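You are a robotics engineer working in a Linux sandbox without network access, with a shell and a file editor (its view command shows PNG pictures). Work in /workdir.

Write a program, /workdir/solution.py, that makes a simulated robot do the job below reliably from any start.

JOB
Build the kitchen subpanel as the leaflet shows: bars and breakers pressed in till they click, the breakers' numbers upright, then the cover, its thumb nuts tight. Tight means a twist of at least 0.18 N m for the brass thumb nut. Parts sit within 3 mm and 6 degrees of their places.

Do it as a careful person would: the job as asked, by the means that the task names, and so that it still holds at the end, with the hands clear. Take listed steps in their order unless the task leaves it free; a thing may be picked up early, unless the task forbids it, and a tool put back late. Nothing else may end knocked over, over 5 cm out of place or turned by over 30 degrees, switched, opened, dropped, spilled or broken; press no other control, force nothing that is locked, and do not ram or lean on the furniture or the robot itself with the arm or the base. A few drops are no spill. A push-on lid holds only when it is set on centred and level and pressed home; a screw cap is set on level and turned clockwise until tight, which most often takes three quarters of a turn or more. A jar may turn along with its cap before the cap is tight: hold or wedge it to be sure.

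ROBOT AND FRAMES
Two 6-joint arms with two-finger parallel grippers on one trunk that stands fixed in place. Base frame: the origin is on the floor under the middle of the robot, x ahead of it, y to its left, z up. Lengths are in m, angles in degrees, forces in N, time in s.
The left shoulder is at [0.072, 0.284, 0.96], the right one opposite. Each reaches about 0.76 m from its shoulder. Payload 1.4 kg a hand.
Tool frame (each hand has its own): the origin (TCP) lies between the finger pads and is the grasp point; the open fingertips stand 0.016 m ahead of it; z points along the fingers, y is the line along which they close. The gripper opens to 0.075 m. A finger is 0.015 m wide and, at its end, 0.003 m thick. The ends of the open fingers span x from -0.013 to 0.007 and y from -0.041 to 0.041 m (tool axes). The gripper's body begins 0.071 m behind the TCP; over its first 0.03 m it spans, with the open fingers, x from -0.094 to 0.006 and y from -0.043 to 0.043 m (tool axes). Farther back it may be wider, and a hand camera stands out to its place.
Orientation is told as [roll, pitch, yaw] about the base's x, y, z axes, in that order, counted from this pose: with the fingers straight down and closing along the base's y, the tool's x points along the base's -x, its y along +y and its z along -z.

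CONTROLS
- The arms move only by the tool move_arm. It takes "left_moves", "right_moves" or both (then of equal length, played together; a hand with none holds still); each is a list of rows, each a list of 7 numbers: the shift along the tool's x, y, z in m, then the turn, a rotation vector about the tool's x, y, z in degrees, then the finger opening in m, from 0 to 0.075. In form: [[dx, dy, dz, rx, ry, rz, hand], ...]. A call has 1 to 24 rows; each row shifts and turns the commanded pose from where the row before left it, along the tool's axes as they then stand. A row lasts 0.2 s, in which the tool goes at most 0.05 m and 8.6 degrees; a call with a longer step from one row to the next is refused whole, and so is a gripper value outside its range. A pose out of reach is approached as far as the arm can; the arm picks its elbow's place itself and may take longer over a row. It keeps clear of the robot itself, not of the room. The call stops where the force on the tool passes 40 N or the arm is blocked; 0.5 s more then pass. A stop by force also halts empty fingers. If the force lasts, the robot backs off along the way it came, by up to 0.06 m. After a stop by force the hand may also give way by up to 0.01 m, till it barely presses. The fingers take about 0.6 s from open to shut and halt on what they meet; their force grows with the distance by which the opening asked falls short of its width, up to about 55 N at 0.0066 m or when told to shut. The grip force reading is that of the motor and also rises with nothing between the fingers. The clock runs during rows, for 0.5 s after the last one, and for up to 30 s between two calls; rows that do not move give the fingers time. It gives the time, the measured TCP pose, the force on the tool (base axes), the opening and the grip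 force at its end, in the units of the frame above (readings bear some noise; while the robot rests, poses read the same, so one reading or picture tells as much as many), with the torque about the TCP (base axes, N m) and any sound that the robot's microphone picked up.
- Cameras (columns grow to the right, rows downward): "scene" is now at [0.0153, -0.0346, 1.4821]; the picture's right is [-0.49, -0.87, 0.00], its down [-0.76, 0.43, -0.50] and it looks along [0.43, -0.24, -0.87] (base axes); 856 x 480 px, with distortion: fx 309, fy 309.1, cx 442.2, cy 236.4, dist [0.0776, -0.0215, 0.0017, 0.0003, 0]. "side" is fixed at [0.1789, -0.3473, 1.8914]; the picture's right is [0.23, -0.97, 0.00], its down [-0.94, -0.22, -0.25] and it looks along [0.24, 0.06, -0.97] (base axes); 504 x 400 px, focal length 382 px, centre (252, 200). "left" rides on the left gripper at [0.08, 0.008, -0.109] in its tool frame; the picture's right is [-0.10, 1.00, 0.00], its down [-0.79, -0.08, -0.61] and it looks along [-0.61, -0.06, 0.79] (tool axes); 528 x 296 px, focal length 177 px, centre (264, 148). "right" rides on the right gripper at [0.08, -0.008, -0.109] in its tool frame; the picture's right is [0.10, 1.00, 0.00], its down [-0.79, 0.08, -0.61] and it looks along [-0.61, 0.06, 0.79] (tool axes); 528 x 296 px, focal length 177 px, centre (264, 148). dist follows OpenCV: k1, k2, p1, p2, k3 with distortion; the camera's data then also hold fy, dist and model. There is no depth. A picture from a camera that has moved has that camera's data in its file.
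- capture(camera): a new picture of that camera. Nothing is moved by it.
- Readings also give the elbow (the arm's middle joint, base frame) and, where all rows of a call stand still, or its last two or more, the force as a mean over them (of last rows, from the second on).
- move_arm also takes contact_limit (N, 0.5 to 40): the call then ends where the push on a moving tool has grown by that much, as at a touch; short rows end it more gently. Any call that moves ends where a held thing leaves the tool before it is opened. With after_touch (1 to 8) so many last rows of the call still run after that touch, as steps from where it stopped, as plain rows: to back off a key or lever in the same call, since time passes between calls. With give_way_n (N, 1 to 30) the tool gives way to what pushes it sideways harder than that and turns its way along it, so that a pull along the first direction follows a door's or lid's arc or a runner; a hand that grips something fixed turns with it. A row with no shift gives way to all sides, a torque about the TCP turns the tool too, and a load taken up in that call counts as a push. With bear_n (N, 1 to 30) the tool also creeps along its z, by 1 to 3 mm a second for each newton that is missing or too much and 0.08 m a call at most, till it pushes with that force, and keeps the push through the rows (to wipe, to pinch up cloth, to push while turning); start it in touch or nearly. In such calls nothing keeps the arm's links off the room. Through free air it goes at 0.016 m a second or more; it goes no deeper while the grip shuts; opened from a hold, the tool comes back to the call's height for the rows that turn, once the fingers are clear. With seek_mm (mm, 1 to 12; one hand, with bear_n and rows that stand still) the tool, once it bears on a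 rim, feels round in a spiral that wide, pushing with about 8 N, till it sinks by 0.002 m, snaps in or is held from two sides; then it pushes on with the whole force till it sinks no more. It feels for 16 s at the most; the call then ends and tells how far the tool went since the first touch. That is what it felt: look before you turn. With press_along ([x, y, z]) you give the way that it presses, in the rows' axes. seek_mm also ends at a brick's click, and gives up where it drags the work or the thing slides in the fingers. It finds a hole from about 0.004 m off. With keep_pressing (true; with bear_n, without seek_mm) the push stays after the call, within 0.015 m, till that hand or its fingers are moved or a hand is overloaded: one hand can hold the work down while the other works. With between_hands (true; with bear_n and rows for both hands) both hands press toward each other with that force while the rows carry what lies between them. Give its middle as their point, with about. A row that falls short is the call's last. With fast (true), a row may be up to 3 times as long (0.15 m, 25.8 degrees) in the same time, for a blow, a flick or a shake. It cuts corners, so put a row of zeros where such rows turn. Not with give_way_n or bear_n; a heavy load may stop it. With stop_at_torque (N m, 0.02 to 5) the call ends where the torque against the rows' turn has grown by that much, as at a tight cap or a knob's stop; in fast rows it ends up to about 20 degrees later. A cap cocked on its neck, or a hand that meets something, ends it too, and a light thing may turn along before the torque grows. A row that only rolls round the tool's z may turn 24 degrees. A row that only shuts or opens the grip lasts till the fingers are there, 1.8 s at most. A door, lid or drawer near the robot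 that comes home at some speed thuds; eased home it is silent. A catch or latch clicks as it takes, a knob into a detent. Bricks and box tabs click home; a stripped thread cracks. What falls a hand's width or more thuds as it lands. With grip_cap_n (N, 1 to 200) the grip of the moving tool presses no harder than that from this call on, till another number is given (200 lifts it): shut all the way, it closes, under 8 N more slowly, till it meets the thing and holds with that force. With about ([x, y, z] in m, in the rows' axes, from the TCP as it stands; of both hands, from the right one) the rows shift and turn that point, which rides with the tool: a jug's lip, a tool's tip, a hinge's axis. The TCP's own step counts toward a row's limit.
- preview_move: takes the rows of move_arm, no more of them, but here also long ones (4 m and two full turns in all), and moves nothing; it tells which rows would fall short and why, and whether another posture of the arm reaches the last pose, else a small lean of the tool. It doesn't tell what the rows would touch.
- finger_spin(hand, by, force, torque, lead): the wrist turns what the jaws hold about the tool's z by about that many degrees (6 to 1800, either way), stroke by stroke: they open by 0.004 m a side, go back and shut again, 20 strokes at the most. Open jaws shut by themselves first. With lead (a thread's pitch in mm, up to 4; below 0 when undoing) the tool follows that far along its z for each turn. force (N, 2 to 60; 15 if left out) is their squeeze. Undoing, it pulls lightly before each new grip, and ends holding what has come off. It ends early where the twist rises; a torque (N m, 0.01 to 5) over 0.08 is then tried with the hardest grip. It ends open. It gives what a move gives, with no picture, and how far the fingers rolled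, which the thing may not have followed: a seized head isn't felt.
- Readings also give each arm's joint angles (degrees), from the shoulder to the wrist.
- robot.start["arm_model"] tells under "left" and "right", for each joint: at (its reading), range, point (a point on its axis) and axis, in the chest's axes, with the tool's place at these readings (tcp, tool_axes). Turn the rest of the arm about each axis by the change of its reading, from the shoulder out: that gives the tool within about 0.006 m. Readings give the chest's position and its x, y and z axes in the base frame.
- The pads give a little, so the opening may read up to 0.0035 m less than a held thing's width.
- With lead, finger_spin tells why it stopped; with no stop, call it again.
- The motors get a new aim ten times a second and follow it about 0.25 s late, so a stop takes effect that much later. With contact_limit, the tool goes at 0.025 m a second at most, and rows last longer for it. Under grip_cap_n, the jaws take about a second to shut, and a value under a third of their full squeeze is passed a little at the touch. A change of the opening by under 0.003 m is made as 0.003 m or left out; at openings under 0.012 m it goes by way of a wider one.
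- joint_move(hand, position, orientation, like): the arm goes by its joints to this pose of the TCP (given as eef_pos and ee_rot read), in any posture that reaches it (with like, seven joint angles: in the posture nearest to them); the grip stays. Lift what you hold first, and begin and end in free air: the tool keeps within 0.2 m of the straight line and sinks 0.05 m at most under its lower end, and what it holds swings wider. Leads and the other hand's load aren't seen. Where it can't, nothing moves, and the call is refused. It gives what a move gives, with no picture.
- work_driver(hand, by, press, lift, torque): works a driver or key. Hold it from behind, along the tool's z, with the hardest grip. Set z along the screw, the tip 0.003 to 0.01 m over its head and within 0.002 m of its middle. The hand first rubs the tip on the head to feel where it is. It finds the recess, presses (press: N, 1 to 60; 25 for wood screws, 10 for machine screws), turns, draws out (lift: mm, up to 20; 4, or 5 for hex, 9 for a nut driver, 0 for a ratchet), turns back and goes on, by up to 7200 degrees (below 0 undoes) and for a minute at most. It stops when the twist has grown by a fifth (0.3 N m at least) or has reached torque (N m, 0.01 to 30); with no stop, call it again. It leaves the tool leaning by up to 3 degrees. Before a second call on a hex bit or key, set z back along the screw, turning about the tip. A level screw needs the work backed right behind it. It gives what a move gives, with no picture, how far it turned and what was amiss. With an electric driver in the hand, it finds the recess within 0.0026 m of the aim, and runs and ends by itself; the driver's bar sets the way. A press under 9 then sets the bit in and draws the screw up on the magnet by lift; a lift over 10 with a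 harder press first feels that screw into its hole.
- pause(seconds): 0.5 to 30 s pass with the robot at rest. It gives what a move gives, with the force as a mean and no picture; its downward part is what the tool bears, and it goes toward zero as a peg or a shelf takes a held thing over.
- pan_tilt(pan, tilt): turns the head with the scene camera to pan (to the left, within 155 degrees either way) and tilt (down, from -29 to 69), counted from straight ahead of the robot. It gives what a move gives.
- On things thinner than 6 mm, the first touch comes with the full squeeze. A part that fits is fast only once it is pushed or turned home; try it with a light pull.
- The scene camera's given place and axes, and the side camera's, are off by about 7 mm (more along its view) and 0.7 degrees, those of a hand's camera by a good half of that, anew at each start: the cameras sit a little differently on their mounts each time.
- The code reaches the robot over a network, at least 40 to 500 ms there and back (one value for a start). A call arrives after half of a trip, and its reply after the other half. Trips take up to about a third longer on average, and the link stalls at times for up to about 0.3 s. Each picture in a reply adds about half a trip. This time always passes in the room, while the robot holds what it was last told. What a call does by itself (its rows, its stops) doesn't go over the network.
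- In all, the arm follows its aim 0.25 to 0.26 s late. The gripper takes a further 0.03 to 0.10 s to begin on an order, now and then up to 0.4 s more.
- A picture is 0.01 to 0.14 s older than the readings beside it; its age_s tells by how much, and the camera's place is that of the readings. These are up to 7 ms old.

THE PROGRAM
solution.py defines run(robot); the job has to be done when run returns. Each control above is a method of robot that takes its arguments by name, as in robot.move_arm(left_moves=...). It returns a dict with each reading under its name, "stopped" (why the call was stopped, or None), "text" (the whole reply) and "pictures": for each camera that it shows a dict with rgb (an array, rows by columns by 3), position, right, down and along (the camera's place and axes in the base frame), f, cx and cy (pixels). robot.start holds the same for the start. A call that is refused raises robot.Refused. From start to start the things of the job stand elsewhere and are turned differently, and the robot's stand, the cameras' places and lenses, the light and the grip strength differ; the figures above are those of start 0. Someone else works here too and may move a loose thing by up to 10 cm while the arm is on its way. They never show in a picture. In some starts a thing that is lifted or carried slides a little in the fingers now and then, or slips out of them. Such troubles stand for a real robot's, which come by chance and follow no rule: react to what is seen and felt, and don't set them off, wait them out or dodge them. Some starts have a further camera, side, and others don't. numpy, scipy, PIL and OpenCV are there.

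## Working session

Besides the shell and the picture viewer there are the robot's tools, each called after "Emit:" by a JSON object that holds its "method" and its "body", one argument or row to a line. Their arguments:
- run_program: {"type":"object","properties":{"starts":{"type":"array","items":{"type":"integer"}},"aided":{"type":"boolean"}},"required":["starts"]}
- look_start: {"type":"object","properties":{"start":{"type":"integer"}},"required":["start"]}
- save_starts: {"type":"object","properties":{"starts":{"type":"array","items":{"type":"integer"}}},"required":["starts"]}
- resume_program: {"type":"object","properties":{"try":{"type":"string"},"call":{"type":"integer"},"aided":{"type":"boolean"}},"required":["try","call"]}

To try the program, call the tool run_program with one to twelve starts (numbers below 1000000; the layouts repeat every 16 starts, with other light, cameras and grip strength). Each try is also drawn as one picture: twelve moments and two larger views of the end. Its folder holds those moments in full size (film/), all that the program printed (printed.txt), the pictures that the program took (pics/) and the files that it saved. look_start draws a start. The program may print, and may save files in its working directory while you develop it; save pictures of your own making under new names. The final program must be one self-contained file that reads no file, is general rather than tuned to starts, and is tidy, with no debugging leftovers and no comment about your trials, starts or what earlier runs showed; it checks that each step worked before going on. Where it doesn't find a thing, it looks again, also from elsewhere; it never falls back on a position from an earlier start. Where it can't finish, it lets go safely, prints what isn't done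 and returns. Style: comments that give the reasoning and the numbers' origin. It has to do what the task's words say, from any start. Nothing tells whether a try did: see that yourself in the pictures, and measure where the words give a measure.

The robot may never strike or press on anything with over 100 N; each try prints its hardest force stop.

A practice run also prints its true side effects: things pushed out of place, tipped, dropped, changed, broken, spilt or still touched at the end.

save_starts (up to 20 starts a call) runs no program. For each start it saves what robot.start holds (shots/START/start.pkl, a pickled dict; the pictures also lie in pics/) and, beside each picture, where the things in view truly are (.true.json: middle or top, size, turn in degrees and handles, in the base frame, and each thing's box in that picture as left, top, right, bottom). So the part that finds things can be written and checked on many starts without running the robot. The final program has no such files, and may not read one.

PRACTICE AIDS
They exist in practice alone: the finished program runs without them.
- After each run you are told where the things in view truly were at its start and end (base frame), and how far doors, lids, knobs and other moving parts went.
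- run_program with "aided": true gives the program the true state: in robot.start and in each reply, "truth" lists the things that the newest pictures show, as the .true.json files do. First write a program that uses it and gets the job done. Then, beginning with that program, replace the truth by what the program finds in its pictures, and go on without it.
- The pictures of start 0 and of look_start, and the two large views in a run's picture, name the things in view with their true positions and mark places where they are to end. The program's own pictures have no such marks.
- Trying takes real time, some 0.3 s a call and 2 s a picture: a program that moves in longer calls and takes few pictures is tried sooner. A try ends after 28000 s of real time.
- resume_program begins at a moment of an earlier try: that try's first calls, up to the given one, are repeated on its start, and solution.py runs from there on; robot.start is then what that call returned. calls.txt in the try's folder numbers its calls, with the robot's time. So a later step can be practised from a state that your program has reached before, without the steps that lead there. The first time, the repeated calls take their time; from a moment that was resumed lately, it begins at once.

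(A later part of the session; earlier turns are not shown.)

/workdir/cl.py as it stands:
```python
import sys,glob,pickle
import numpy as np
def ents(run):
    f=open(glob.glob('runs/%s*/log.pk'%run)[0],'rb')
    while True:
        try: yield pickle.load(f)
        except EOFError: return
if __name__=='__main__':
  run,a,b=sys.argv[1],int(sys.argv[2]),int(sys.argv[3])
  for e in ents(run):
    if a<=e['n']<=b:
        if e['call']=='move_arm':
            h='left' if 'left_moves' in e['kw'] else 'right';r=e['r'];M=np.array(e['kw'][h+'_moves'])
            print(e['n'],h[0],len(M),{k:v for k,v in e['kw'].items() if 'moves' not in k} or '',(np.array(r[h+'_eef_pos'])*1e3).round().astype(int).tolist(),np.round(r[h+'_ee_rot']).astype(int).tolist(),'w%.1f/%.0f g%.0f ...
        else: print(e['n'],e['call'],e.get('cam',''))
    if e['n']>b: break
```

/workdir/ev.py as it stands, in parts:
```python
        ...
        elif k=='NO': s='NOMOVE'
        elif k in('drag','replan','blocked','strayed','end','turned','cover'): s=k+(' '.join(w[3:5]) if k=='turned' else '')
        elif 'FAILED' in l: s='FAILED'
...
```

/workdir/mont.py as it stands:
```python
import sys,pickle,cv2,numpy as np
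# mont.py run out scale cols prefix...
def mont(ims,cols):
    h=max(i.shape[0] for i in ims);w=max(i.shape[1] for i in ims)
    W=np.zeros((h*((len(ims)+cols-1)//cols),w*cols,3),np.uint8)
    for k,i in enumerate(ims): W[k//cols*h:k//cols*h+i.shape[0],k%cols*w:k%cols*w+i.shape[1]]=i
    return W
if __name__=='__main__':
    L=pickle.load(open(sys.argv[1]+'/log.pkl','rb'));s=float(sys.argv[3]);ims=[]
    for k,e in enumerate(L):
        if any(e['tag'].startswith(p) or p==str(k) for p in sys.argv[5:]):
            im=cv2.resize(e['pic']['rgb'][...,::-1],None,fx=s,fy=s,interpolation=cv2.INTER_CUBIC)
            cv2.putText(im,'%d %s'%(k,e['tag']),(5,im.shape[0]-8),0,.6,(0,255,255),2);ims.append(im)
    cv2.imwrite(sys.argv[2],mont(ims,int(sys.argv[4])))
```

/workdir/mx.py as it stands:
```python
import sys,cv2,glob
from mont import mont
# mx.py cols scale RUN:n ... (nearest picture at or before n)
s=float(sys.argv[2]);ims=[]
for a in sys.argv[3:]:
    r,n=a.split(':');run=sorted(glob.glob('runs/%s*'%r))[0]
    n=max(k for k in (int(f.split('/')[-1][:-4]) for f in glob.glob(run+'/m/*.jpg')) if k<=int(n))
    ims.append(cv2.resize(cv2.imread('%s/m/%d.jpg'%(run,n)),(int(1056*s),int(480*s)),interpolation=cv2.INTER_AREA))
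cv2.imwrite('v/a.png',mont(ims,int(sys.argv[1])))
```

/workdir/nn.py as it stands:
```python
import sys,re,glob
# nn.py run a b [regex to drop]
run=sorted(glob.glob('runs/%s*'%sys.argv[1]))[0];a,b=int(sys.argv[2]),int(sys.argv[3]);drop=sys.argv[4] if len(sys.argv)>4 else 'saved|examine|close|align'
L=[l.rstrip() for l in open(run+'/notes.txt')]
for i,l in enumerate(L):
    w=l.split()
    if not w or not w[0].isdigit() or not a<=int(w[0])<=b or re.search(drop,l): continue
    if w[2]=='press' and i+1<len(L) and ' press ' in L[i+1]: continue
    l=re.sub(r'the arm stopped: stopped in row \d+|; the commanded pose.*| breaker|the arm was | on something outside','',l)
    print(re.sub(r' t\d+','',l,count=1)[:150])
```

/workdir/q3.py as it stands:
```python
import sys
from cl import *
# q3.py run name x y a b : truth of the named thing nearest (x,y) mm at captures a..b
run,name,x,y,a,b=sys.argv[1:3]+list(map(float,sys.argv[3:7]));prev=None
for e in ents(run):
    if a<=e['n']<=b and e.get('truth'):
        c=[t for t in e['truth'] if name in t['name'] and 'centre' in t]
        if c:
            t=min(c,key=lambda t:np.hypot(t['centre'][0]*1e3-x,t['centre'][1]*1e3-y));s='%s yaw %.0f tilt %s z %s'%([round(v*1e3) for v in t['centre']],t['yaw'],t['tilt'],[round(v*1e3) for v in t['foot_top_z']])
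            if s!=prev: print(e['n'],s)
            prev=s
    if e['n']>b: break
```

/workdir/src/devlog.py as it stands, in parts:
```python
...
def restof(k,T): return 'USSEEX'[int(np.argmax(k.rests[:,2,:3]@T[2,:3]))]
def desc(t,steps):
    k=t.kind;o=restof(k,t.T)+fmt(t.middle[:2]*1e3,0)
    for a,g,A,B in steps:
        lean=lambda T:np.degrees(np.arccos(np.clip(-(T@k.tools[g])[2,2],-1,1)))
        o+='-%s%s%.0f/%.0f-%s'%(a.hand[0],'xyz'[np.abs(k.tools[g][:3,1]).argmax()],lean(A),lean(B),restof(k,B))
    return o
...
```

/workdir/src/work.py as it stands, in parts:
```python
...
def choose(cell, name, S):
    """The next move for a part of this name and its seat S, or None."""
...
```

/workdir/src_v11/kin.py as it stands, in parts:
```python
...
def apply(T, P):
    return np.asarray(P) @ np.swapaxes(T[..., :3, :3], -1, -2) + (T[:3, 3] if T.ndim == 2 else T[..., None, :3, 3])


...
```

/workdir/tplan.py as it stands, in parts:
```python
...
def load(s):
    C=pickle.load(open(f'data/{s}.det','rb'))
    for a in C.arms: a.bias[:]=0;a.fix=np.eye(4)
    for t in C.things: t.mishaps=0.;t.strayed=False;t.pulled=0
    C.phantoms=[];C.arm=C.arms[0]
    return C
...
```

Emit:
{"method": "run_program", "body": {
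  "starts": [67,83,72,88,73,89,105,75,91,78,94,110],
  "aided": true
}}

```text
start 67: the program ran to its end; ended at 1617 s after 757 calls; force stops 0; side effects: none; picture: runs/044_start67/film.png
truly, at the start (base frame, m): grey subpanel cover middle [0.455, 0.233, 0.74], turned 178.0 degrees; red breaker middle [0.576, -0.412, 0.764], turned -93.0 degrees; blue breaker middle [0.622, -0.527, 0.742], turned 156.0 degrees; white breaker middle [0.363, -0.487, 0.742], turned 93.0 degrees; wide green breaker middle [0.575, -0.33, 0.755], turned 82.0 degrees; red breaker middle [0.35, -0.355, 0.742], turned 126.0 degrees; red breaker middle [0.685, -0.408, 0.742], turned -18.0 degrees; blue breaker middle [0.439, -0.473, 0.742], turned -177.0 degrees; white breaker middle [0.465, -0.359, 0.742], turned -41.0 degrees; blue breaker middle [0.497, -0.531, 0.742], turned -87.0 degrees; short neutral bar middle [0.735, -0.094, 0.737], turned 103.0 degrees; short neutral bar middle [0.381, 0.004, 0.737], turned 43.0 degrees; long brass ground bar middle [0.383, -0.25, 0.737], turned 26.0 degrees; brass thumb nut middle [0.567, 0.094, 0.738], turned -10.0 degrees; brass thumb nut middle [0.423, 0.096, 0.738], turned -92.0 degrees; brass thumb nut middle [0.395, -0.169, 0.738], turned 64.0 degrees
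truly, at the end (base frame, m): grey subpanel cover middle [0.45, 0.236, 0.74], turned 178.0 degrees; red breaker middle [0.576, -0.412, 0.764], turned -93.0 degrees; blue breaker middle [0.622, -0.527, 0.742], turned 156.0 degrees; white breaker middle [0.363, -0.487, 0.742], turned 93.0 degrees; wide green breaker middle [0.575, -0.33, 0.755], turned 82.0 degrees; red breaker middle [0.35, -0.355, 0.742], turned 126.0 degrees; red breaker middle [0.685, -0.408, 0.742], turned -18.0 degrees; blue breaker middle [0.439, -0.473, 0.742], turned -177.0 degrees; white breaker middle [0.465, -0.359, 0.742], turned -41.0 degrees; blue breaker middle [0.497, -0.531, 0.742], turned -87.0 degrees; short neutral bar middle [0.706, 0.106, 0.737], turned 69.0 degrees; short neutral bar middle [0.482, -0.042, 0.766], turned 90.0 degrees; long brass ground bar middle [0.618, -0.1, 0.766], turned 90.0 degrees; brass thumb nut middle [0.567, 0.094, 0.738], turned -10.0 degrees; brass thumb nut middle [0.423, 0.096, 0.738], turned -92.0 degrees; brass thumb nut middle [0.395, -0.169, 0.738], turned 64.0 degrees
757 t1617 TIME

start 83: the program ran to its end; ended at 816 s after 286 calls; force stops 0; side effects: none; picture: runs/044_start83/film.png
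truly, at the start (base frame, m): grey subpanel cover middle [0.455, 0.233, 0.74], turned 178.0 degrees; red breaker middle [0.576, -0.412, 0.764], turned -93.0 degrees; blue breaker middle [0.622, -0.527, 0.742], turned 156.0 degrees; white breaker middle [0.362, -0.487, 0.742], turned 93.0 degrees; wide green breaker middle [0.575, -0.331, 0.755], turned 82.0 degrees; red breaker middle [0.35, -0.355, 0.742], turned 126.0 degrees; red breaker middle [0.685, -0.408, 0.742], turned -18.0 degrees; blue breaker middle [0.439, -0.474, 0.742], turned -177.0 degrees; white breaker middle [0.465, -0.359, 0.742], turned -41.0 degrees; blue breaker middle [0.497, -0.531, 0.742], turned -87.0 degrees; short neutral bar middle [0.735, -0.095, 0.737], turned 103.0 degrees; short neutral bar middle [0.381, 0.004, 0.737], turned 43.0 degrees; long brass ground bar middle [0.383, -0.25, 0.737], turned 26.0 degrees; brass thumb nut middle [0.567, 0.093, 0.738], turned -10.0 degrees; brass thumb nut middle [0.423, 0.096, 0.738], turned -93.0 degrees; brass thumb nut middle [0.395, -0.169, 0.738], turned 64.0 degrees
truly, at the end (base frame, m): grey subpanel cover middle [0.455, 0.233, 0.74], turned 178.0 degrees; red breaker middle [0.576, -0.412, 0.764], turned -93.0 degrees; blue breaker middle [0.622, -0.527, 0.742], turned 156.0 degrees; white breaker middle [0.362, -0.487, 0.742], turned 93.0 degrees; wide green breaker middle [0.575, -0.331, 0.755], turned 82.0 degrees; red breaker middle [0.35, -0.355, 0.742], turned 126.0 degrees; red breaker middle [0.685, -0.408, 0.742], turned -18.0 degrees; blue breaker middle [0.439, -0.474, 0.742], turned -177.0 degrees; white breaker middle [0.465, -0.359, 0.742], turned -41.0 degrees; blue breaker middle [0.497, -0.531, 0.742],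 turned -87.0 degrees; short neutral bar middle [0.751, 0.008, 0.737], turned 79.0 degrees; short neutral bar middle [0.482, -0.042, 0.766], turned 90.0 degrees; long brass ground bar middle [0.618, -0.1, 0.766], turned 90.0 degrees; brass thumb nut middle [0.567, 0.093, 0.738], turned -10.0 degrees; brass thumb nut middle [0.423, 0.096, 0.738], turned -93.0 degrees; brass thumb nut middle [0.395, -0.169, 0.738], turned 64.0 degrees
285 t782 2 neutral bar FAILED
286 t816 end 1 latched 2

start 72: the program ran to its end; ended at 1338 s after 642 calls; force stops 0; side effects: none; picture: runs/044_start72/film.png
truly, at the start (base frame, m): grey subpanel cover middle [0.586, 0.248, 0.74], turned 12.0 degrees; red breaker middle [0.75, -0.429, 0.742], turned -86.0 degrees; blue breaker middle [0.532, -0.474, 0.742], turned 1.0 degrees; white breaker middle [0.466, -0.152, 0.742], turned -167.0 degrees; wide green breaker middle [0.748, -0.295, 0.755], turned -81.0 degrees; red breaker middle [0.388, -0.239, 0.742], turned -38.0 degrees; red breaker middle [0.633, -0.399, 0.742], turned 112.0 degrees; blue breaker middle [0.423, -0.492, 0.742], turned 144.0 degrees; white breaker middle [0.52, -0.271, 0.742], turned -64.0 degrees; blue breaker middle [0.637, -0.279, 0.742], turned -59.0 degrees; short neutral bar middle [0.411, -0.053, 0.737], turned 85.0 degrees; short neutral bar middle [0.757, -0.113, 0.737], turned -71.0 degrees; long brass ground bar middle [0.413, 0.053, 0.737], turned -102.0 degrees; brass thumb nut middle [0.401, -0.174, 0.738], turned -22.0 degrees; brass thumb nut middle [0.38, 0.192, 0.738], turned 88.0 degrees; brass thumb nut middle [0.479, -0.022, 0.738], turned -47.0 degrees
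truly, at the end (base frame, m): grey subpanel cover middle [0.586, 0.248, 0.74], turned 12.0 degrees; red breaker middle [0.728, -0.463, 0.742], turned -104.0 degrees; blue breaker middle [0.421, -0.612, 0.742], turned 120.0 degrees; white breaker middle [0.466, -0.152, 0.742], turned -167.0 degrees; wide green breaker middle [0.427, -0.359, 0.755], turned -62.0 degrees; red breaker middle [0.388, -0.239, 0.742], turned -38.0 degrees; red breaker middle [0.625, -0.447, 0.742], turned 123.0 degrees; blue breaker middle [0.423, -0.492, 0.742], turned 144.0 degrees; white breaker middle [0.52, -0.271, 0.742], turned -64.0 degrees; blue breaker middle [0.588, -0.345, 0.742], turned -75.0 degrees; short neutral bar middle [0.532, 0.008, 0.766], turned -90.0 degrees; short neutral bar middle [0.532, -0.108, 0.766], turned 90.0 degrees; long brass ground bar middle [0.668, -0.05, 0.766], turned -90.0 degrees; brass thumb nut middle [0.401, -0.174, 0.738], turned -22.0 degrees; brass thumb nut middle [0.38, 0.192, 0.738], turned 88.0 degrees; brass thumb nut middle [0.479, -0.022, 0.738], turned -47.0 degrees
642 t1338 end 0 latched 3

start 88: the program did not end by itself; ended at 110 s after 46 calls; force stops 0; side effects: none; picture: runs/044_start88/film.png
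truly, at the start (base frame, m): grey subpanel cover middle [0.586, 0.248, 0.74], turned 12.0 degrees; red breaker middle [0.75, -0.429, 0.742], turned -86.0 degrees; blue breaker middle [0.532, -0.474, 0.742], turned 1.0 degrees; white breaker middle [0.466, -0.152, 0.742], turned -167.0 degrees; wide green breaker middle [0.748, -0.295, 0.755], turned -81.0 degrees; red breaker middle [0.388, -0.239, 0.742], turned -38.0 degrees; red breaker middle [0.633, -0.399, 0.742], turned 112.0 degrees; blue breaker middle [0.423, -0.492, 0.742], turned 144.0 degrees; white breaker middle [0.52, -0.271, 0.742], turned -64.0 degrees; blue breaker middle [0.637, -0.279, 0.742], turned -59.0 degrees; short neutral bar middle [0.411, -0.053, 0.737], turned 85.0 degrees; short neutral bar middle [0.757, -0.113, 0.737], turned -71.0 degrees; long brass ground bar middle [0.413, 0.053, 0.737], turned -102.0 degrees; brass thumb nut middle [0.401, -0.174, 0.738], turned -22.0 degrees; brass thumb nut middle [0.38, 0.192, 0.738], turned 88.0 degrees; brass thumb nut middle [0.479, -0.022, 0.738], turned -47.0 degrees
truly, at the end (base frame, m): grey subpanel cover middle [0.586, 0.248, 0.74], turned 12.0 degrees; red breaker middle [0.75, -0.429, 0.742], turned -86.0 degrees; blue breaker middle [0.532, -0.474, 0.742], turned 1.0 degrees; white breaker middle [0.466, -0.152, 0.742], turned -167.0 degrees; wide green breaker middle [0.748, -0.295, 0.755], turned -81.0 degrees; red breaker middle [0.388, -0.239, 0.742], turned -38.0 degrees; red breaker middle [0.633, -0.399, 0.742], turned 112.0 degrees; blue breaker middle [0.423, -0.492, 0.742], turned 144.0 degrees; white breaker middle [0.52, -0.271, 0.742], turned -64.0 degrees; blue breaker middle [0.637, -0.279, 0.742],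 turned -59.0 degrees; short neutral bar middle [0.411, -0.053, 0.737], turned 85.0 degrees; short neutral bar middle [0.757, -0.113, 0.737], turned -71.0 degrees; long brass ground bar middle [0.413, 0.053, 0.737], turned -102.0 degrees; brass thumb nut middle [0.401, -0.174, 0.738], turned -22.0 degrees; brass thumb nut middle [0.38, 0.192, 0.738], turned 88.0 degrees; brass thumb nut middle [0.479, -0.022, 0.738], turned -47.0 degrees

start 73: the program ran to its end; ended at 954 s after 396 calls; force stops 0; side effects: none; picture: runs/044_start73/film.png
truly, at the start (base frame, m): grey subpanel cover middle [0.558, 0.541, 0.74], turned -18.0 degrees; red breaker middle [0.625, 0.012, 0.742], turned -97.0 degrees; blue breaker middle [0.462, -0.088, 0.742], turned 91.0 degrees; white breaker middle [0.635, -0.092, 0.742], turned 14.0 degrees; wide green breaker middle [0.497, 0.003, 0.755], turned 87.0 degrees; red breaker middle [0.325, -0.185, 0.742], turned -81.0 degrees; red breaker middle [0.4, 0.03, 0.742], turned -3.0 degrees; blue breaker middle [0.274, 0.075, 0.742], turned -174.0 degrees; white breaker middle [0.309, -0.031, 0.742], turned 0.0 degrees; blue breaker middle [0.56, -0.227, 0.742], turned 117.0 degrees; short neutral bar middle [0.341, 0.391, 0.737], turned -58.0 degrees; short neutral bar middle [0.632, 0.201, 0.737], turned 105.0 degrees; long brass ground bar middle [0.365, 0.276, 0.737], turned 66.0 degrees; brass thumb nut middle [0.287, 0.468, 0.738], turned -24.0 degrees; brass thumb nut middle [0.279, 0.23, 0.738], turned 172.0 degrees; brass thumb nut middle [0.502, 0.078, 0.738], turned -81.0 degrees
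truly, at the end (base frame, m): grey subpanel cover middle [0.558, 0.541, 0.74], turned -18.0 degrees; red breaker middle [0.688, -0.1, 0.742], turned -99.0 degrees; blue breaker middle [0.462, -0.088, 0.742], turned 91.0 degrees; white breaker middle [0.579, -0.122, 0.742], turned 14.0 degrees; wide green breaker middle [0.497, 0.003, 0.755], turned 87.0 degrees; red breaker middle [0.325, -0.195, 0.742], turned -85.0 degrees; red breaker middle [0.4, 0.03, 0.742], turned -3.0 degrees; blue breaker middle [0.274, 0.075, 0.742], turned -174.0 degrees; white breaker middle [0.309, -0.031, 0.742], turned 0.0 degrees; blue breaker middle [0.56, -0.227, 0.742], turned 117.0 degrees; short neutral bar middle [0.432, 0.308, 0.766], turned -90.0 degrees; short neutral bar middle [0.432, 0.192, 0.766], turned 90.0 degrees; long brass ground bar middle [0.568, 0.25, 0.766], turned 90.0 degrees; brass thumb nut middle [0.287, 0.468, 0.738], turned -24.0 degrees; brass thumb nut middle [0.279, 0.23, 0.738], turned 172.0 degrees; brass thumb nut middle [0.502, 0.078, 0.738], turned -81.0 degrees
396 t954 end 0 latched 3

start 89: the program ran to its end; ended at 1068 s after 437 calls; force stops 0; side effects: none; picture: runs/044_start89/film.png
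truly, at the start (base frame, m): grey subpanel cover middle [0.558, 0.541, 0.74], turned -18.0 degrees; red breaker middle [0.625, 0.012, 0.742], turned -97.0 degrees; blue breaker middle [0.462, -0.088, 0.742], turned 91.0 degrees; white breaker middle [0.635, -0.092, 0.742], turned 14.0 degrees; wide green breaker middle [0.497, 0.003, 0.755], turned 87.0 degrees; red breaker middle [0.325, -0.185, 0.742], turned -81.0 degrees; red breaker middle [0.4, 0.03, 0.742], turned -3.0 degrees; blue breaker middle [0.274, 0.075, 0.742], turned -174.0 degrees; white breaker middle [0.309, -0.031, 0.742], turned 0.0 degrees; blue breaker middle [0.56, -0.227, 0.742], turned 117.0 degrees; short neutral bar middle [0.341, 0.391, 0.737], turned -58.0 degrees; short neutral bar middle [0.632, 0.201, 0.737], turned 105.0 degrees; long brass ground bar middle [0.365, 0.276, 0.737], turned 66.0 degrees; brass thumb nut middle [0.287, 0.468, 0.738], turned -24.0 degrees; brass thumb nut middle [0.279, 0.23, 0.738], turned 172.0 degrees; brass thumb nut middle [0.502, 0.078, 0.738], turned -81.0 degrees
truly, at the end (base frame, m): grey subpanel cover middle [0.558, 0.541, 0.74], turned -18.0 degrees; red breaker middle [0.575, -0.077, 0.742], turned -97.0 degrees; blue breaker middle [0.462, -0.088, 0.742], turned 91.0 degrees; white breaker middle [0.674, -0.089, 0.742], turned 4.0 degrees; wide green breaker middle [0.496, 0.003, 0.755], turned 87.0 degrees; red breaker middle [0.325, -0.185, 0.742], turned -81.0 degrees; red breaker middle [0.4, 0.03, 0.742], turned -3.0 degrees; blue breaker middle [0.274, 0.075, 0.742], turned -174.0 degrees; white breaker middle [0.309, -0.031, 0.742], turned 0.0 degrees; blue breaker middle [0.56, -0.227, 0.742], turned 117.0 degrees;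 short neutral bar middle [0.432, 0.308, 0.766], turned -90.0 degrees; short neutral bar middle [0.432, 0.192, 0.766], turned 90.0 degrees; long brass ground bar middle [0.568, 0.25, 0.766], turned 90.0 degrees; brass thumb nut middle [0.287, 0.468, 0.738], turned -24.0 degrees; brass thumb nut middle [0.279, 0.23, 0.738], turned 172.0 degrees; brass thumb nut middle [0.502, 0.078, 0.738], turned -81.0 degrees
437 t1068 end 0 latched 3

start 105: the program ran to its end; ended at 921 s after 349 calls; force stops 0; side effects: none; picture: runs/044_start105/film.png
truly, at the start (base frame, m): grey subpanel cover middle [0.558, 0.541, 0.74], turned -18.0 degrees; red breaker middle [0.625, 0.012, 0.742], turned -97.0 degrees; blue breaker middle [0.462, -0.088, 0.742], turned 91.0 degrees; white breaker middle [0.635, -0.092, 0.742], turned 14.0 degrees; wide green breaker middle [0.497, 0.003, 0.755], turned 87.0 degrees; red breaker middle [0.325, -0.185, 0.742], turned -81.0 degrees; red breaker middle [0.4, 0.03, 0.742], turned -3.0 degrees; blue breaker middle [0.274, 0.075, 0.742], turned -174.0 degrees; white breaker middle [0.309, -0.031, 0.742], turned 0.0 degrees; blue breaker middle [0.56, -0.227, 0.742], turned 117.0 degrees; short neutral bar middle [0.341, 0.391, 0.737], turned -58.0 degrees; short neutral bar middle [0.632, 0.201, 0.737], turned 105.0 degrees; long brass ground bar middle [0.365, 0.276, 0.737], turned 66.0 degrees; brass thumb nut middle [0.287, 0.468, 0.738], turned -24.0 degrees; brass thumb nut middle [0.279, 0.23, 0.738], turned 172.0 degrees; brass thumb nut middle [0.502, 0.078, 0.738], turned -81.0 degrees
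truly, at the end (base frame, m): grey subpanel cover middle [0.558, 0.541, 0.74], turned -18.0 degrees; red breaker middle [0.573, -0.077, 0.742], turned -97.0 degrees; blue breaker middle [0.462, -0.088, 0.742], turned 91.0 degrees; white breaker middle [0.665, -0.116, 0.742], turned 5.0 degrees; wide green breaker middle [0.497, 0.003, 0.755], turned 87.0 degrees; red breaker middle [0.325, -0.185, 0.742], turned -81.0 degrees; red breaker middle [0.4, 0.03, 0.742], turned -3.0 degrees; blue breaker middle [0.274, 0.075, 0.742], turned -174.0 degrees; white breaker middle [0.309, -0.031, 0.742], turned 0.0 degrees; blue breaker middle [0.56, -0.227, 0.742], turned 117.0 degrees; short neutral bar middle [0.432, 0.308, 0.766], turned -91.0 degrees; short neutral bar middle [0.432, 0.192, 0.766], turned 90.0 degrees; long brass ground bar middle [0.568, 0.25, 0.766], turned -90.0 degrees; brass thumb nut middle [0.287, 0.468, 0.738], turned -24.0 degrees; brass thumb nut middle [0.279, 0.23, 0.738], turned 172.0 degrees; brass thumb nut middle [0.502, 0.078, 0.738], turned -81.0 degrees
349 t921 end 0 latched 3

start 75: the program ran to its end; ended at 1486 s after 702 calls; force stops 1, the hardest at 40 N; side effects: none; picture: runs/044_start75/film.png
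truly, at the start (base frame, m): grey subpanel cover middle [0.53, 0.295, 0.74], turned 18.0 degrees; red breaker middle [0.693, -0.343, 0.764], turned -113.0 degrees; blue breaker middle [0.49, -0.294, 0.742], turned 171.0 degrees; white breaker middle [0.498, -0.216, 0.764], turned -79.0 degrees; wide green breaker middle [0.599, -0.216, 0.764], turned -85.0 degrees; red breaker middle [0.5, -0.401, 0.742], turned -92.0 degrees; red breaker middle [0.611, -0.441, 0.742], turned -77.0 degrees; blue breaker middle [0.378, -0.408, 0.742], turned -156.0 degrees; white breaker middle [0.413, -0.105, 0.742], turned -178.0 degrees; blue breaker middle [0.598, -0.309, 0.764], turned -113.0 degrees; short neutral bar middle [0.326, 0.037, 0.737], turned 116.0 degrees; short neutral bar middle [0.378, 0.106, 0.737], turned 169.0 degrees; long brass ground bar middle [0.72, -0.131, 0.737], turned 119.0 degrees; brass thumb nut middle [0.411, -0.201, 0.738], turned -40.0 degrees; brass thumb nut middle [0.34, -0.029, 0.738], turned 93.0 degrees; brass thumb nut middle [0.395, -0.26, 0.738], turned -48.0 degrees
truly, at the end (base frame, m): grey subpanel cover middle [0.53, 0.295, 0.74], turned 18.0 degrees; red breaker middle [0.693, -0.343, 0.764], turned -113.0 degrees; blue breaker middle [0.49, -0.294, 0.742], turned 171.0 degrees; white breaker middle [0.498, -0.216, 0.764], turned -79.0 degrees; wide green breaker middle [0.397, -0.554, 0.764], turned -60.0 degrees; red breaker middle [0.5, -0.401, 0.742], turned -92.0 degrees; red breaker middle [0.611, -0.441, 0.742], turned -77.0 degrees; blue breaker middle [0.378, -0.408, 0.742], turned -156.0 degrees; white breaker middle [0.413, -0.105, 0.742], turned -178.0 degrees; blue breaker middle [0.598, -0.309, 0.764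], turned -113.0 degrees; short neutral bar middle [0.326, 0.037, 0.737], turned 116.0 degrees; short neutral bar middle [0.447, -0.479, 0.765], turned -154.0 degrees; long brass ground bar middle [0.693, -0.192, 0.737], turned 135.0 degrees; brass thumb nut middle [0.411, -0.201, 0.738], turned -40.0 degrees; brass thumb nut middle [0.34, -0.029, 0.738], turned 93.0 degrees; brass thumb nut middle [0.395, -0.26, 0.738], turned -48.0 degrees
702 t1486 TIME

start 91: the program ran to its end; ended at 1459 s after 618 calls; force stops 0; side effects: neutral bar is still touched; picture: runs/044_start91/film.png
truly, at the start (base frame, m): grey subpanel cover middle [0.53, 0.295, 0.74], turned 18.0 degrees; red breaker middle [0.693, -0.343, 0.764], turned -113.0 degrees; blue breaker middle [0.49, -0.294, 0.742], turned 171.0 degrees; white breaker middle [0.498, -0.216, 0.764], turned -79.0 degrees; wide green breaker middle [0.599, -0.216, 0.764], turned -85.0 degrees; red breaker middle [0.5, -0.401, 0.742], turned -92.0 degrees; red breaker middle [0.611, -0.441, 0.742], turned -77.0 degrees; blue breaker middle [0.378, -0.408, 0.742], turned -156.0 degrees; white breaker middle [0.413, -0.105, 0.742], turned -178.0 degrees; blue breaker middle [0.598, -0.309, 0.764], turned -113.0 degrees; short neutral bar middle [0.326, 0.037, 0.737], turned 116.0 degrees; short neutral bar middle [0.378, 0.106, 0.737], turned 169.0 degrees; long brass ground bar middle [0.72, -0.131, 0.737], turned 119.0 degrees; brass thumb nut middle [0.411, -0.201, 0.738], turned -40.0 degrees; brass thumb nut middle [0.34, -0.029, 0.738], turned 93.0 degrees; brass thumb nut middle [0.395, -0.26, 0.738], turned -48.0 degrees
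truly, at the end (base frame, m): grey subpanel cover middle [0.53, 0.295, 0.74], turned 18.0 degrees; red breaker middle [0.693, -0.343, 0.764], turned -113.0 degrees; blue breaker middle [0.49, -0.294, 0.742], turned 171.0 degrees; white breaker middle [0.498, -0.216, 0.764], turned -79.0 degrees; wide green breaker middle [0.397, -0.484, 0.764], turned -57.0 degrees; red breaker middle [0.5, -0.401, 0.742], turned -92.0 degrees; red breaker middle [0.611, -0.441, 0.742], turned -77.0 degrees; blue breaker middle [0.378, -0.408, 0.742], turned -156.0 degrees; white breaker middle [0.413, -0.105, 0.742], turned -178.0 degrees; blue breaker middle [0.598, -0.309, 0.764], turned -113.0 degrees; short neutral bar middle [0.326, 0.037, 0.737], turned 116.0 degrees; short neutral bar middle [0.583, -0.373, 0.799], turned 161.0 degrees; long brass ground bar middle [0.698, -0.195, 0.737], turned 146.0 degrees; brass thumb nut middle [0.411, -0.201, 0.738], turned -40.0 degrees; brass thumb nut middle [0.34, -0.029, 0.738], turned 93.0 degrees; brass thumb nut middle [0.395, -0.26, 0.738], turned -48.0 degrees
618 t1459 TIME

start 78: the program ran to its end; ended at 1556 s after 632 calls; force stops 0; side effects: cover nut is still touched; picture: runs/044_start78/film.png
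truly, at the start (base frame, m): grey subpanel cover middle [0.535, 0.357, 0.74], turned -1.0 degrees; red breaker middle [0.58, -0.203, 0.742], turned -164.0 degrees; blue breaker middle [0.367, -0.354, 0.742], turned 178.0 degrees; white breaker middle [0.433, -0.363, 0.764], turned -38.0 degrees; wide green breaker middle [0.697, -0.216, 0.755], turned 125.0 degrees; red breaker middle [0.466, -0.255, 0.742], turned 155.0 degrees; red breaker middle [0.646, -0.34, 0.742], turned -114.0 degrees; blue breaker middle [0.369, -0.207, 0.742], turned -7.0 degrees; white breaker middle [0.39, 0.026, 0.742], turned -60.0 degrees; blue breaker middle [0.517, -0.365, 0.742], turned 176.0 degrees; short neutral bar middle [0.426, 0.206, 0.737], turned 171.0 degrees; short neutral bar middle [0.47, 0.072, 0.742], turned -89.0 degrees; long brass ground bar middle [0.469, -0.047, 0.737], turned -72.0 degrees; brass thumb nut middle [0.434, 0.142, 0.738], turned -166.0 degrees; brass thumb nut middle [0.388, 0.084, 0.738], turned 29.0 degrees; brass thumb nut middle [0.46, -0.156, 0.738], turned 64.0 degrees
truly, at the end (base frame, m): grey subpanel cover middle [0.601, 0.05, 0.802], turned -90.0 degrees; red breaker middle [0.58, -0.203, 0.742], turned -164.0 degrees; blue breaker middle [0.367, -0.354, 0.742], turned 178.0 degrees; white breaker middle [0.433, -0.363, 0.764], turned -38.0 degrees; wide green breaker middle [0.697, -0.216, 0.755], turned 125.0 degrees; red breaker middle [0.466, -0.255, 0.742], turned 155.0 degrees; red breaker middle [0.646, -0.34, 0.742], turned -114.0 degrees; blue breaker middle [0.369, -0.207, 0.742], turned -7.0 degrees; white breaker middle [0.39, 0.026, 0.742], turned -60.0 degrees; blue breaker middle [0.517, -0.365, 0.742], turned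 176.0 degrees; short neutral bar middle [0.426, 0.206, 0.737], turned 171.0 degrees; short neutral bar middle [0.47, 0.072, 0.742], turned -89.0 degrees; long brass ground bar middle [0.469, -0.047, 0.737], turned -72.0 degrees; brass thumb nut middle [0.682, -0.082, 0.801], turned 172.0 degrees; brass thumb nut middle [0.682, 0.182, 0.801], turned 102.0 degrees; brass thumb nut middle [0.518, 0.182, 0.806], turned 131.0 degrees
632 t1556 TIME

start 94: the program ran to its end; ended at 1601 s after 713 calls; force stops 0; side effects: none; picture: runs/044_start94/film.png
truly, at the start (base frame, m): grey subpanel cover middle [0.535, 0.357, 0.74], turned -1.0 degrees; red breaker middle [0.58, -0.203, 0.742], turned -164.0 degrees; blue breaker middle [0.367, -0.354, 0.742], turned 178.0 degrees; white breaker middle [0.433, -0.363, 0.764], turned -38.0 degrees; wide green breaker middle [0.697, -0.216, 0.755], turned 125.0 degrees; red breaker middle [0.466, -0.255, 0.742], turned 155.0 degrees; red breaker middle [0.646, -0.34, 0.742], turned -114.0 degrees; blue breaker middle [0.369, -0.207, 0.742], turned -7.0 degrees; white breaker middle [0.39, 0.026, 0.742], turned -60.0 degrees; blue breaker middle [0.517, -0.365, 0.742], turned 176.0 degrees; short neutral bar middle [0.426, 0.206, 0.737], turned 171.0 degrees; short neutral bar middle [0.47, 0.072, 0.742], turned -89.0 degrees; long brass ground bar middle [0.469, -0.047, 0.737], turned -72.0 degrees; brass thumb nut middle [0.434, 0.142, 0.738], turned -166.0 degrees; brass thumb nut middle [0.388, 0.084, 0.738], turned 29.0 degrees; brass thumb nut middle [0.46, -0.156, 0.738], turned 64.0 degrees
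truly, at the end (base frame, m): grey subpanel cover middle [0.601, 0.05, 0.802], turned -90.0 degrees; red breaker middle [0.58, -0.203, 0.742], turned -164.0 degrees; blue breaker middle [0.367, -0.354, 0.742], turned 178.0 degrees; white breaker middle [0.433, -0.363, 0.764], turned -38.0 degrees; wide green breaker middle [0.697, -0.216, 0.755], turned 125.0 degrees; red breaker middle [0.466, -0.255, 0.742], turned 155.0 degrees; red breaker middle [0.646, -0.34, 0.742], turned -114.0 degrees; blue breaker middle [0.369, -0.207, 0.742], turned -7.0 degrees; white breaker middle [0.39, 0.026, 0.742], turned -60.0 degrees; blue breaker middle [0.517, -0.365, 0.742], turned 176.0 degrees; short neutral bar middle [0.426, 0.206, 0.737], turned 171.0 degrees; short neutral bar middle [0.47, 0.072, 0.742], turned -89.0 degrees; long brass ground bar middle [0.469, -0.047, 0.737], turned -72.0 degrees; brass thumb nut middle [0.434, 0.142, 0.738], turned -166.0 degrees; brass thumb nut middle [0.388, 0.084, 0.738], turned 29.0 degrees; brass thumb nut middle [0.46, -0.156, 0.738], turned 64.0 degrees
713 t1600 TIME

start 110: the program ran to its end; ended at 1365 s after 604 calls; force stops 0; side effects: subpanel cover is still touched; cover nut is still touched; picture: runs/044_start110/film.png
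truly, at the start (base frame, m): grey subpanel cover middle [0.535, 0.357, 0.74], turned -1.0 degrees; red breaker middle [0.58, -0.203, 0.742], turned -164.0 degrees; blue breaker middle [0.367, -0.354, 0.742], turned 178.0 degrees; white breaker middle [0.433, -0.363, 0.764], turned -38.0 degrees; wide green breaker middle [0.697, -0.216, 0.755], turned 125.0 degrees; red breaker middle [0.466, -0.255, 0.742], turned 155.0 degrees; red breaker middle [0.646, -0.34, 0.742], turned -114.0 degrees; blue breaker middle [0.369, -0.207, 0.742], turned -7.0 degrees; white breaker middle [0.39, 0.026, 0.742], turned -60.0 degrees; blue breaker middle [0.517, -0.365, 0.742], turned 176.0 degrees; short neutral bar middle [0.426, 0.206, 0.737], turned 171.0 degrees; short neutral bar middle [0.47, 0.072, 0.742], turned -89.0 degrees; long brass ground bar middle [0.469, -0.047, 0.737], turned -72.0 degrees; brass thumb nut middle [0.434, 0.142, 0.738], turned -166.0 degrees; brass thumb nut middle [0.388, 0.084, 0.738], turned 29.0 degrees; brass thumb nut middle [0.46, -0.156, 0.738], turned 64.0 degrees
truly, at the end (base frame, m): grey subpanel cover middle [0.601, 0.051, 0.802], turned -90.0 degrees; red breaker middle [0.58, -0.203, 0.742], turned -164.0 degrees; blue breaker middle [0.367, -0.354, 0.742], turned 178.0 degrees; white breaker middle [0.433, -0.363, 0.764], turned -38.0 degrees; wide green breaker middle [0.697, -0.216, 0.755], turned 125.0 degrees; red breaker middle [0.466, -0.255, 0.742], turned 155.0 degrees; red breaker middle [0.646, -0.34, 0.742], turned -114.0 degrees; blue breaker middle [0.369, -0.207, 0.742], turned -7.0 degrees; white breaker middle [0.39, 0.026, 0.742], turned -60.0 degrees; blue breaker middle [0.517, -0.365, 0.742], turned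 176.0 degrees; short neutral bar middle [0.426, 0.206, 0.737], turned 171.0 degrees; short neutral bar middle [0.47, 0.072, 0.742], turned -89.0 degrees; long brass ground bar middle [0.469, -0.047, 0.737], turned -72.0 degrees; brass thumb nut middle [0.682, 0.182, 0.802], turned 144.0 degrees; brass thumb nut middle [0.493, 0.281, 0.738], turned 58.0 degrees; brass thumb nut middle [0.46, -0.156, 0.738], turned 64.0 degrees
604 t1365 TIME
```

```bash
cd /workdir; sed -i "s/elif k in('drag',/elif k=='rake' and w[3]=='over': s='rake'+''.join(w[5:])\n        elif k in('hidden','CRASH','MEND','drag',/" ev.py; python ev.py 044; tail -n 5 runs/044_start88/notes.txt runs/044_start88/printed.txt; tail -n 3 runs/044_start88/calls.txt
```

```text
044_start105 41:dragx2 72:GRSlz30/60Elx40/42E 77:replan 77:GRSrz30/60Elx60/51E d 97:GRElx60/51E 102:replan 102:GRElx60/55E 110:rake[132-497][21-203] d 141:GRElx70/21U P23* 183:NESlz30/60Elx50/40Ulx0/0U d 202:NEElx50/40Ulx0/0U d 219:NEUlx0/0U 261:NESrz40/50Elx60/30Ulx0/0U d 282:NEElx60/30Ulx0/0Ux2 d 313:NEUlx0/0U P15* 349:end 

044_start110 44:COUlx35/35U dx2 107:coverx2 110:THUly40/40U dx12 272:!nut doesn't find its stud d 284:THUly40/40U dx12 442:!nut doesn't find its stud d 454:THUly40/40U dx2 

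044_start67 45:GRSrz20/70Erx40/58E d 66:GRErx40/58E 74:rake[18567][-36246] d 107:GRErx50/59E 118:rake[194827][-47170] d 146:GRErx30/30Elx30/67E d 167:GRElx30/67E 176:rake[1881497][-42102] d 206:GRElx30/67E 214:rake[1861497][-41103] d 245:GRElx30/67E 258:rake[1821557][-3697] d 288:GRElx30/67E 297:rake[1761687][-3083] d 324:GRElx30/67E 332:rake[1761697][-3082] d 363:GRElx40/52S 373:rake[1711777][-2574] d 403:GRElx40/52S 414:rake[1701787][-2374] d 444:GRElx40/52S 457:rake[1661867][-1966] d 488:GRElx40/52S 496:rake[1611947][-1358] d 528:GRErx60/34U P9* 568:NESrz30/60Erx50/40Urx10/11U d 587:NEErx50/40Urx10/11U d 606:NEUrx10/11U P15* 644:dragx3 697:!stopped in row 10 (left hand): t 699:dragx2 721:!stopped in row 11 (left hand): t 723:drag 731:!stopped in row 11 (left hand): t 733:drag 742:!stopped in row 11 (left hand): t 744:dragx2 

044_start72 40:GRSrz50/50S d 59:GRSrz30/60Erx60/61E d 76:GRErx30/53E 86:rake[157-637][-7-189] d 117:GRErx30/53E 127:rake[154-977][-4-155] d 159:GRErx50/40Urx30/38U d 177:GRUrx20/31U P11* 213:NESrz30/60Erx50/40Ulx20/20U d 230:NEErx50/40Ulx20/20U d 248:NEUlx20/20U P22* 301:dragx18 498:BLSrz10/10S 512:!fingers missed 514:BLSrz30/30S 525:!fingers missed 527:BLSrz10/10S 538:!fingers missed 540:BLSrz30/30S d 564:drag 575:NESry50/40Urx10/11U d 594:NEUrx10/11U P24* 642:end 

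044_start73 39:dragx3 80:GRSlz30/60Elx40/42E d 103:GRElx40/42E 111:rake[132-487][19-204] 112:!stopped in row 4 (left hand): th 120:GRUlx20/51E 132:rake[132-487][19-204] d 163:GRUlx10/11U 172:GRUlx0/4U P24* 222:NESlz30/60Elx50/40Ulx0/0U d 241:NEElx50/40Ulx0/0U d 260:NEUlx0/0U P15* 308:NESrz40/50Elx60/30Ulx0/0U d 328:NEElx60/30Ulx0/0Ux2 d 361:NEUlx0/0U P15* 396:end 

044_start75 36:GRUry40/52U 46:rake[165-1227][-18-130] d 75:GRUry30/30Ury10/52S d 92:GRUry10/52S 100:rake[169-1317][-23-121] d 132:GRUry10/52S 140:rake[167-1347][-21-117] 143:!stopped in row 4 (right hand): t d 154:GRUry10/50S 163:rake[167-1347][-21-117] d 199:GRUry10/50S 208:rake[167-1357][-21-117] s d 244:GRUry10/50S 255:rake[167-1357][-20-116] s d 291:GRUry20/56U 299:rake[164-1397][-17-112] d 330:GRUry20/56U 339:rake[162-1447][-15-107] d 367:GRUry20/56U 376:rake[162-1457][-15-107] d 407:NESrz30/60Erx60/48E d 428:NEErx60/48E 436:rake[153-1677][-5-85] d 466:NEErx60/48E 475:rake[150-1737][-1-79] d 504:NEErx60/48E 515:rake[147-1797][2-73] d 546:NEErx60/50S 554:rake[146-1837][4-69] d 583:NEErx50/45S 592:rake[143-1907][7-62] d 622:NEErx50/45S 634:rake[143-1907][7-62] d 661:NEErx50/45S 671:rake[143-1917][8-61] d 701:NEErx50/45S 

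044_start78 41:COUlx30/30U sx5 d s 84:coverx2 87:NOTFAST 98:coverx2 101:NOTFAST 112:coverx2 115:THUly40/40U 127:!stopped in row 2 (left hand): th 135:THUly40/40U dx2 284:turned2190 True 287:THUry45/45U dx2 546:turned2210 True 549:THUry30/30Uly0/0U d 567:THUly0/0U dx2 

044_start83 44:GRSrz20/70Erx40/58E d 62:GRErx40/58E 71:rake[18457][-38246] d 100:GRErx60/34U P12* 139:NESrz30/60Erx50/40Urx10/11U d 157:NEErx50/40Urx10/11U d 174:NEUrx10/11U P15* 209:NOMOVEx4 285:FAILED 286:end 

044_start88  

044_start89 39:dragx2 70:GRSlz30/60Elx40/42E d 90:GRElx40/42E 99:rake[132-497][19-203] d 126:GRElx50/40Ulx0/4U d 144:GRUlx0/4U P30* 183:NESlz30/60Elx50/40Ulx0/0U d 200:NEElx50/40Ulx0/0Ux2 218:NEElx60/30Ulx10/10U d 235:NEUlx10/10U P15* 296:NESrz40/50Elx60/30Ulx0/0U d 316:NEElx60/30Ulx0/0Ux2 337:NEElx60/30Ulx10/10U 347:NEErx50/40Urx30/30Ulx10/10U d 364:NEUrx30/30Ulx10/10U d 382:NEUlx10/10U P24* 437:end 

044_start91 38:GRUry30/30Ury10/52S d 59:GRUry10/52S 67:rake[169-1307][-21-122] sx2 d 97:GRUry10/52S 105:rake[168-1317][-20-121] d 134:GRUry10/52S 143:rake[167-1357][-18-117] s d 171:GRUry10/52S 179:rake[166-1367][-18-116] d 207:GRUry20/56U 210:replan 210:GRUry10/49S 218:rake[165-1417][-16-111] d 249:GRUry20/56U 258:rake[165-1417][-16-110] d 287:NESrz30/60Erx50/45S d 307:NEErx50/45S 315:rake[160-1507][-11-102] d 345:NEErx50/45S 353:rake[159-1527][-10-100] d 383:NEErx50/45S 395:rake[159-1527][-9-100] d 427:NEErx50/45S 436:rake[158-1537][-9-99] d 465:NEErx50/45S 475:rake[158-1537][-9-99] d 503:NEErx40/53S 512:rake[155-1607][-5-92] d 543:NEErx40/53S 551:rake[151-1717][-1-81] d 581:NEErx30/30Erx60/44E d 598:NEErx60/44E 606:rake[142-1687][10-84] 

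044_start94 41:COUlx35/35U s d sx2 d s 113:coverx2 116:NOTFAST 123:COUlx21/20U 137:!fingers missed 139:COUlx24/25U 150:!fingers missed 152:COUlx26/25U 165:!fingers missed 167:COUlx31/30U 178:!fingers missed 180:COUlx36/35U 193:!fingers missed 195:COUlx32/30U 206:!fingers missed 208:COUlx35/35U sx4 d s 256:coverx2 259:NOTFAST 270:coverx2 273:NOTFAST 284:coverx2 287:NOTFAST 294:COUlx35/35U d 347:coverx2 350:NOTFAST 361:coverx2 364:NOTFAST 375:coverx2 378:NOTFAST 385:COUlx26/25U d 428:coverx2 431:NOTFAST 442:coverx2 445:NOTFAST 456:coverx2 459:NOTFAST 466:COUlx35/35U d 511:coverx2 514:NOTFAST 525:coverx2 528:NOTFAST 539:coverx2 542:NOTFAST 549:COUlx35/35U d 593:coverx2 596:NOTFAST 607:coverx2 610:NOTFAST 621:coverx2 624:NOTFAST 631:COUlx35/35U d 678:coverx2 681:NOTFAST 692:coverx2 695:NOTFAST 706:coverx2 709:NOTFAST 

==> runs/044_start88/notes.txt <==
46 t110 missing []
46 t110 saved ground bar cpu 40 rss 319

==> runs/044_start88/printed.txt <==
44 106.5 s capture
45 110.0 s move_arm
46 110.1 s capture
```

```bash
cd /workdir && cat > tres.py <<'EOF'
from tplan import *
import types,faulthandler,glob
P_=sys.modules['plan'];t0=time.time()
P_.note=work.note=lambda *a,**k:print("  %.0fs"%(time.time()-t0),*a,flush=True)
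def cellat(run,n):
    C=pickle.load(open(glob.glob('runs/%s*/c/%s.cell'%(run,n))[0],'rb'));return C
if __name__=='__main__':
    faulthandler.dump_traceback_later(int(sys.argv[4]) if len(sys.argv)>4 else 100,exit=True)
    C=cellat(sys.argv[1],sys.argv[2]);name,S=LEAFLET[int(sys.argv[3])]
    m=choose(C,name,C.box@S)
    if m: u=m.args[1];print('%.0fs'%(time.time()-t0),m.func.__name__,u.name,restof(u.kind,u.T),fmt(apply(inv(C.box),u.middle)[:2]*1e3,0),desc(u,m.args[2]) if m.func is transfer else fmt((m.args[4]-m.args[3])[:2]*1e3,0))
    else: print(None,time.time()-t0)
EOF
(python tres.py 044_start88 46 0 200 > o1.txt 2>&1 &) ; python nn.py 044_start67 66 215 'examine|close|saved|gripped|next|carry' | cut -c1-200; sleep 150; cat o1.txt; cat runs/044_start88/*.json 2>/dev/null | head -5; ls runs/044_start88
```

```text
66 plan ground bar E[360 -626]-rx40/58-E
74 rake over 1.9 [185 6 7] [-36 246]
76 watch [-3.9 -10.0 29.9 -2.2 2.7 -0.2] held 0.66 [0.6 0.0 0.3 -0.2 -0.6 0.1]  95 0.70 T[-4.2 0.6 -0.1]
76 rake down 1.9 [185 6 7] [-36 246]
78 watch [0.9 -2.9 23.2 -0.0 0.5 -0.6] held 0.66 [0.6 0.3 0.2 -0.1 -0.7 0.0]  108 0.65 T[-4.6 -0.6 -0.1]
83 rake down [-1.8 0.7 -1.3 -0.8 -0.0 1.2]
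84 raked [-0.7 -1.3 -2.3 -0.4 -0.1 0.1]
85 raked [-3.4 -1.6 -1.9 -0.1 0.3 0.4]
86 raked [-0.3 0.3 1.3 -0.3 0.2 0.2]
88 watch [-5.0 -2.6 23.1 -1.2 1.2 0.2] held 0.76 [0.6 0.2 0.2 -0.1 -0.6 0.1]  320 0.53 T[-2.4 -0.1 0.9]
90 watch [-0.2 16.1 6.5 2.8 -1.7 -0.2] held 0.88 [0.4 -0.0 0.3 -0.0 -0.5 0.2]  0 0.00 T[-1.6 4.6 -0.9]
98 down [0.3 -3.2 1.3 -0.3 -0.2 -0.0] [0.5 -2.6 0.8 -0.2 -0.2 -0.0] [0.9 -3.0 1.4 -0.3 -0.3 0.0]
107 find neutral bar True 4 [182 81 7 -4 90 4]
107 plan ground bar E[364 -636]-rx50/59-E
118 rake over 2.8 [194 82 7] [-47 170]
120 watch [-7.7 -6.9 32.7 -2.2 3.3 0.9] held 0.67 [-0.2 0.2 -0.1 0.8 -0.8 0.1]  251 0.70 T[-2.0 0.6 0.6]
120 rake down 3.3 [194 82 7] [-47 170]
122 watch [0.8 2.5 24.5 -0.9 1.2 -0.4] held 0.67 [-0.3 0.1 -0.1 -0.4 -1.0 0.0]  111 0.61 T[-2.6 -1.0 0.9]
125 rake down [3.1 -1.1 1.0 -2.3 0.6 0.3]
126 raked [9.8 -7.8 6.5 -0.6 -1.5 -0.8]
127 raked [3.4 2.7 9.8 0.4 -1.2 -0.1]
128 raked [0.7 0.7 3.1 0.3 -0.4 -0.1]
130 watch [-6.9 -2.2 13.5 -1.3 1.6 0.4] held 0.78 [-0.5 -0.0 -0.1 -0.3 -0.6 0.2]  581 0.45 T[-1.6 -0.1 0.8]
132 watch [6.2 14.6 3.9 3.6 -1.2 1.0] held 0.91 [-0.1 0.1 -0.2 0.3 -1.4 0.6]  0 0.00 T[1.6 6.4 -1.5]
137 down [0.9 -0.7 2.2 0.1 -0.1 0.3] [1.0 0.3 1.7 0.4 -0.2 0.3] [1.1 -0.3 2.6 0.2 -0.2 0.3]
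146 find neutral bar True 4 [176 149 7 1 90 -1]
146 plan ground bar E[368 -636]-rx30/30-E-lx30/67-E
159 watch [-1.8 -12.2 15.7 -2.7 1.0 0.3] held 0.83 [0.5 0.1 0.3 0.2 -0.5 0.2]  1086 0.64 T[-1.2 -0.9 -0.2]
165 down [-0.9 1.9 1.0 0.5 -0.4 0.0] [-0.9 1.7 0.9 0.4 -0.4 0.0] [-0.6 2.0 1.1 0.5 -0.5 0.1]
167 plan ground bar E[358 61]-lx30/67-E
176 rake over 0.7 [188 149 7] [-42 102]
178 watch [-4.4 7.8 33.6 0.2 2.7 -1.1] held 0.69 [0.8 0.3 0.3 -0.5 -2.0 0.3]  92 0.64 T[-3.2 3.1 2.9]
178 rake down 0.7 [188 149 7] [-42 102]
180 watch [1.8 -1.0 25.4 -0.0 0.1 0.1] held 0.68 [0.8 0.4 0.3 -0.5 -2.0 0.3]  112 0.56 T[-5.5 0.8 0.9]
184 rake down [3.2 -0.5 -1.7 1.9 -1.0 -0.6]
185 raked [4.7 -2.6 12.3 -0.8 -1.3 0.2]
186 raked [5.9 -1.7 10.6 -0.7 -1.3 -0.0]
187 raked [0.2 -1.1 -2.1 0.2 -0.1 -0.2]
189 watch [-1.4 0.1 28.4 0.1 -0.1 -0.3] held 0.71 [0.8 0.2 0.3 -0.4 -2.1 0.3]  0 0.00 T[-5.6 1.4 -1.0]
191 watch [-1.9 1.0 30.8 -0.8 -0.1 -0.6] held 0.68 [1.2 0.3 0.6 -0.5 -2.3 0.2]  1598 0.44 T[-2.2 -1.3 -0.8]
196 down [0.6 -1.4 0.8 -0.1 -0.3 -0.2] [0.5 -1.2 0.7 -0.0 -0.2 -0.2] [0.7 -1.4 0.9 -0.0 -0.3 -0.2]
206 find neutral bar True 4 [174 149 7 2 90 -2]
206 plan ground bar E[361 61]-lx30/67-E
214 rake over 0.7 [186 149 7] [-41 103]
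  10s next green breaker 1.9 0.2
10s transfer green breaker S [148 -244] S[752 -288]-rz50/50-S
c
calls.txt
film
film.png
log.pk
notes.txt
pics
printed.txt
solution.py
```

```bash
cd /workdir && python mx.py 3 0.6 044_start67:78 044_start67:88 044_start67:122 044_start67:180 044_start67:189 044_start91:71 && python q3.py 044_start67 neutral 735 -94 66 300 | head -20
```

```text
69 [735, -94, 737] yaw 103 tilt 90 z [730, 744]
88 [745, -18, 737] yaw 95 tilt 90 z [730, 744]
130 [738, 49, 737] yaw 88 tilt 90 z [730, 744]
229 [734, 55, 737] yaw 86 tilt 90 z [730, 744]
272 [728, 69, 737] yaw 83 tilt 90 z [730, 744]
```

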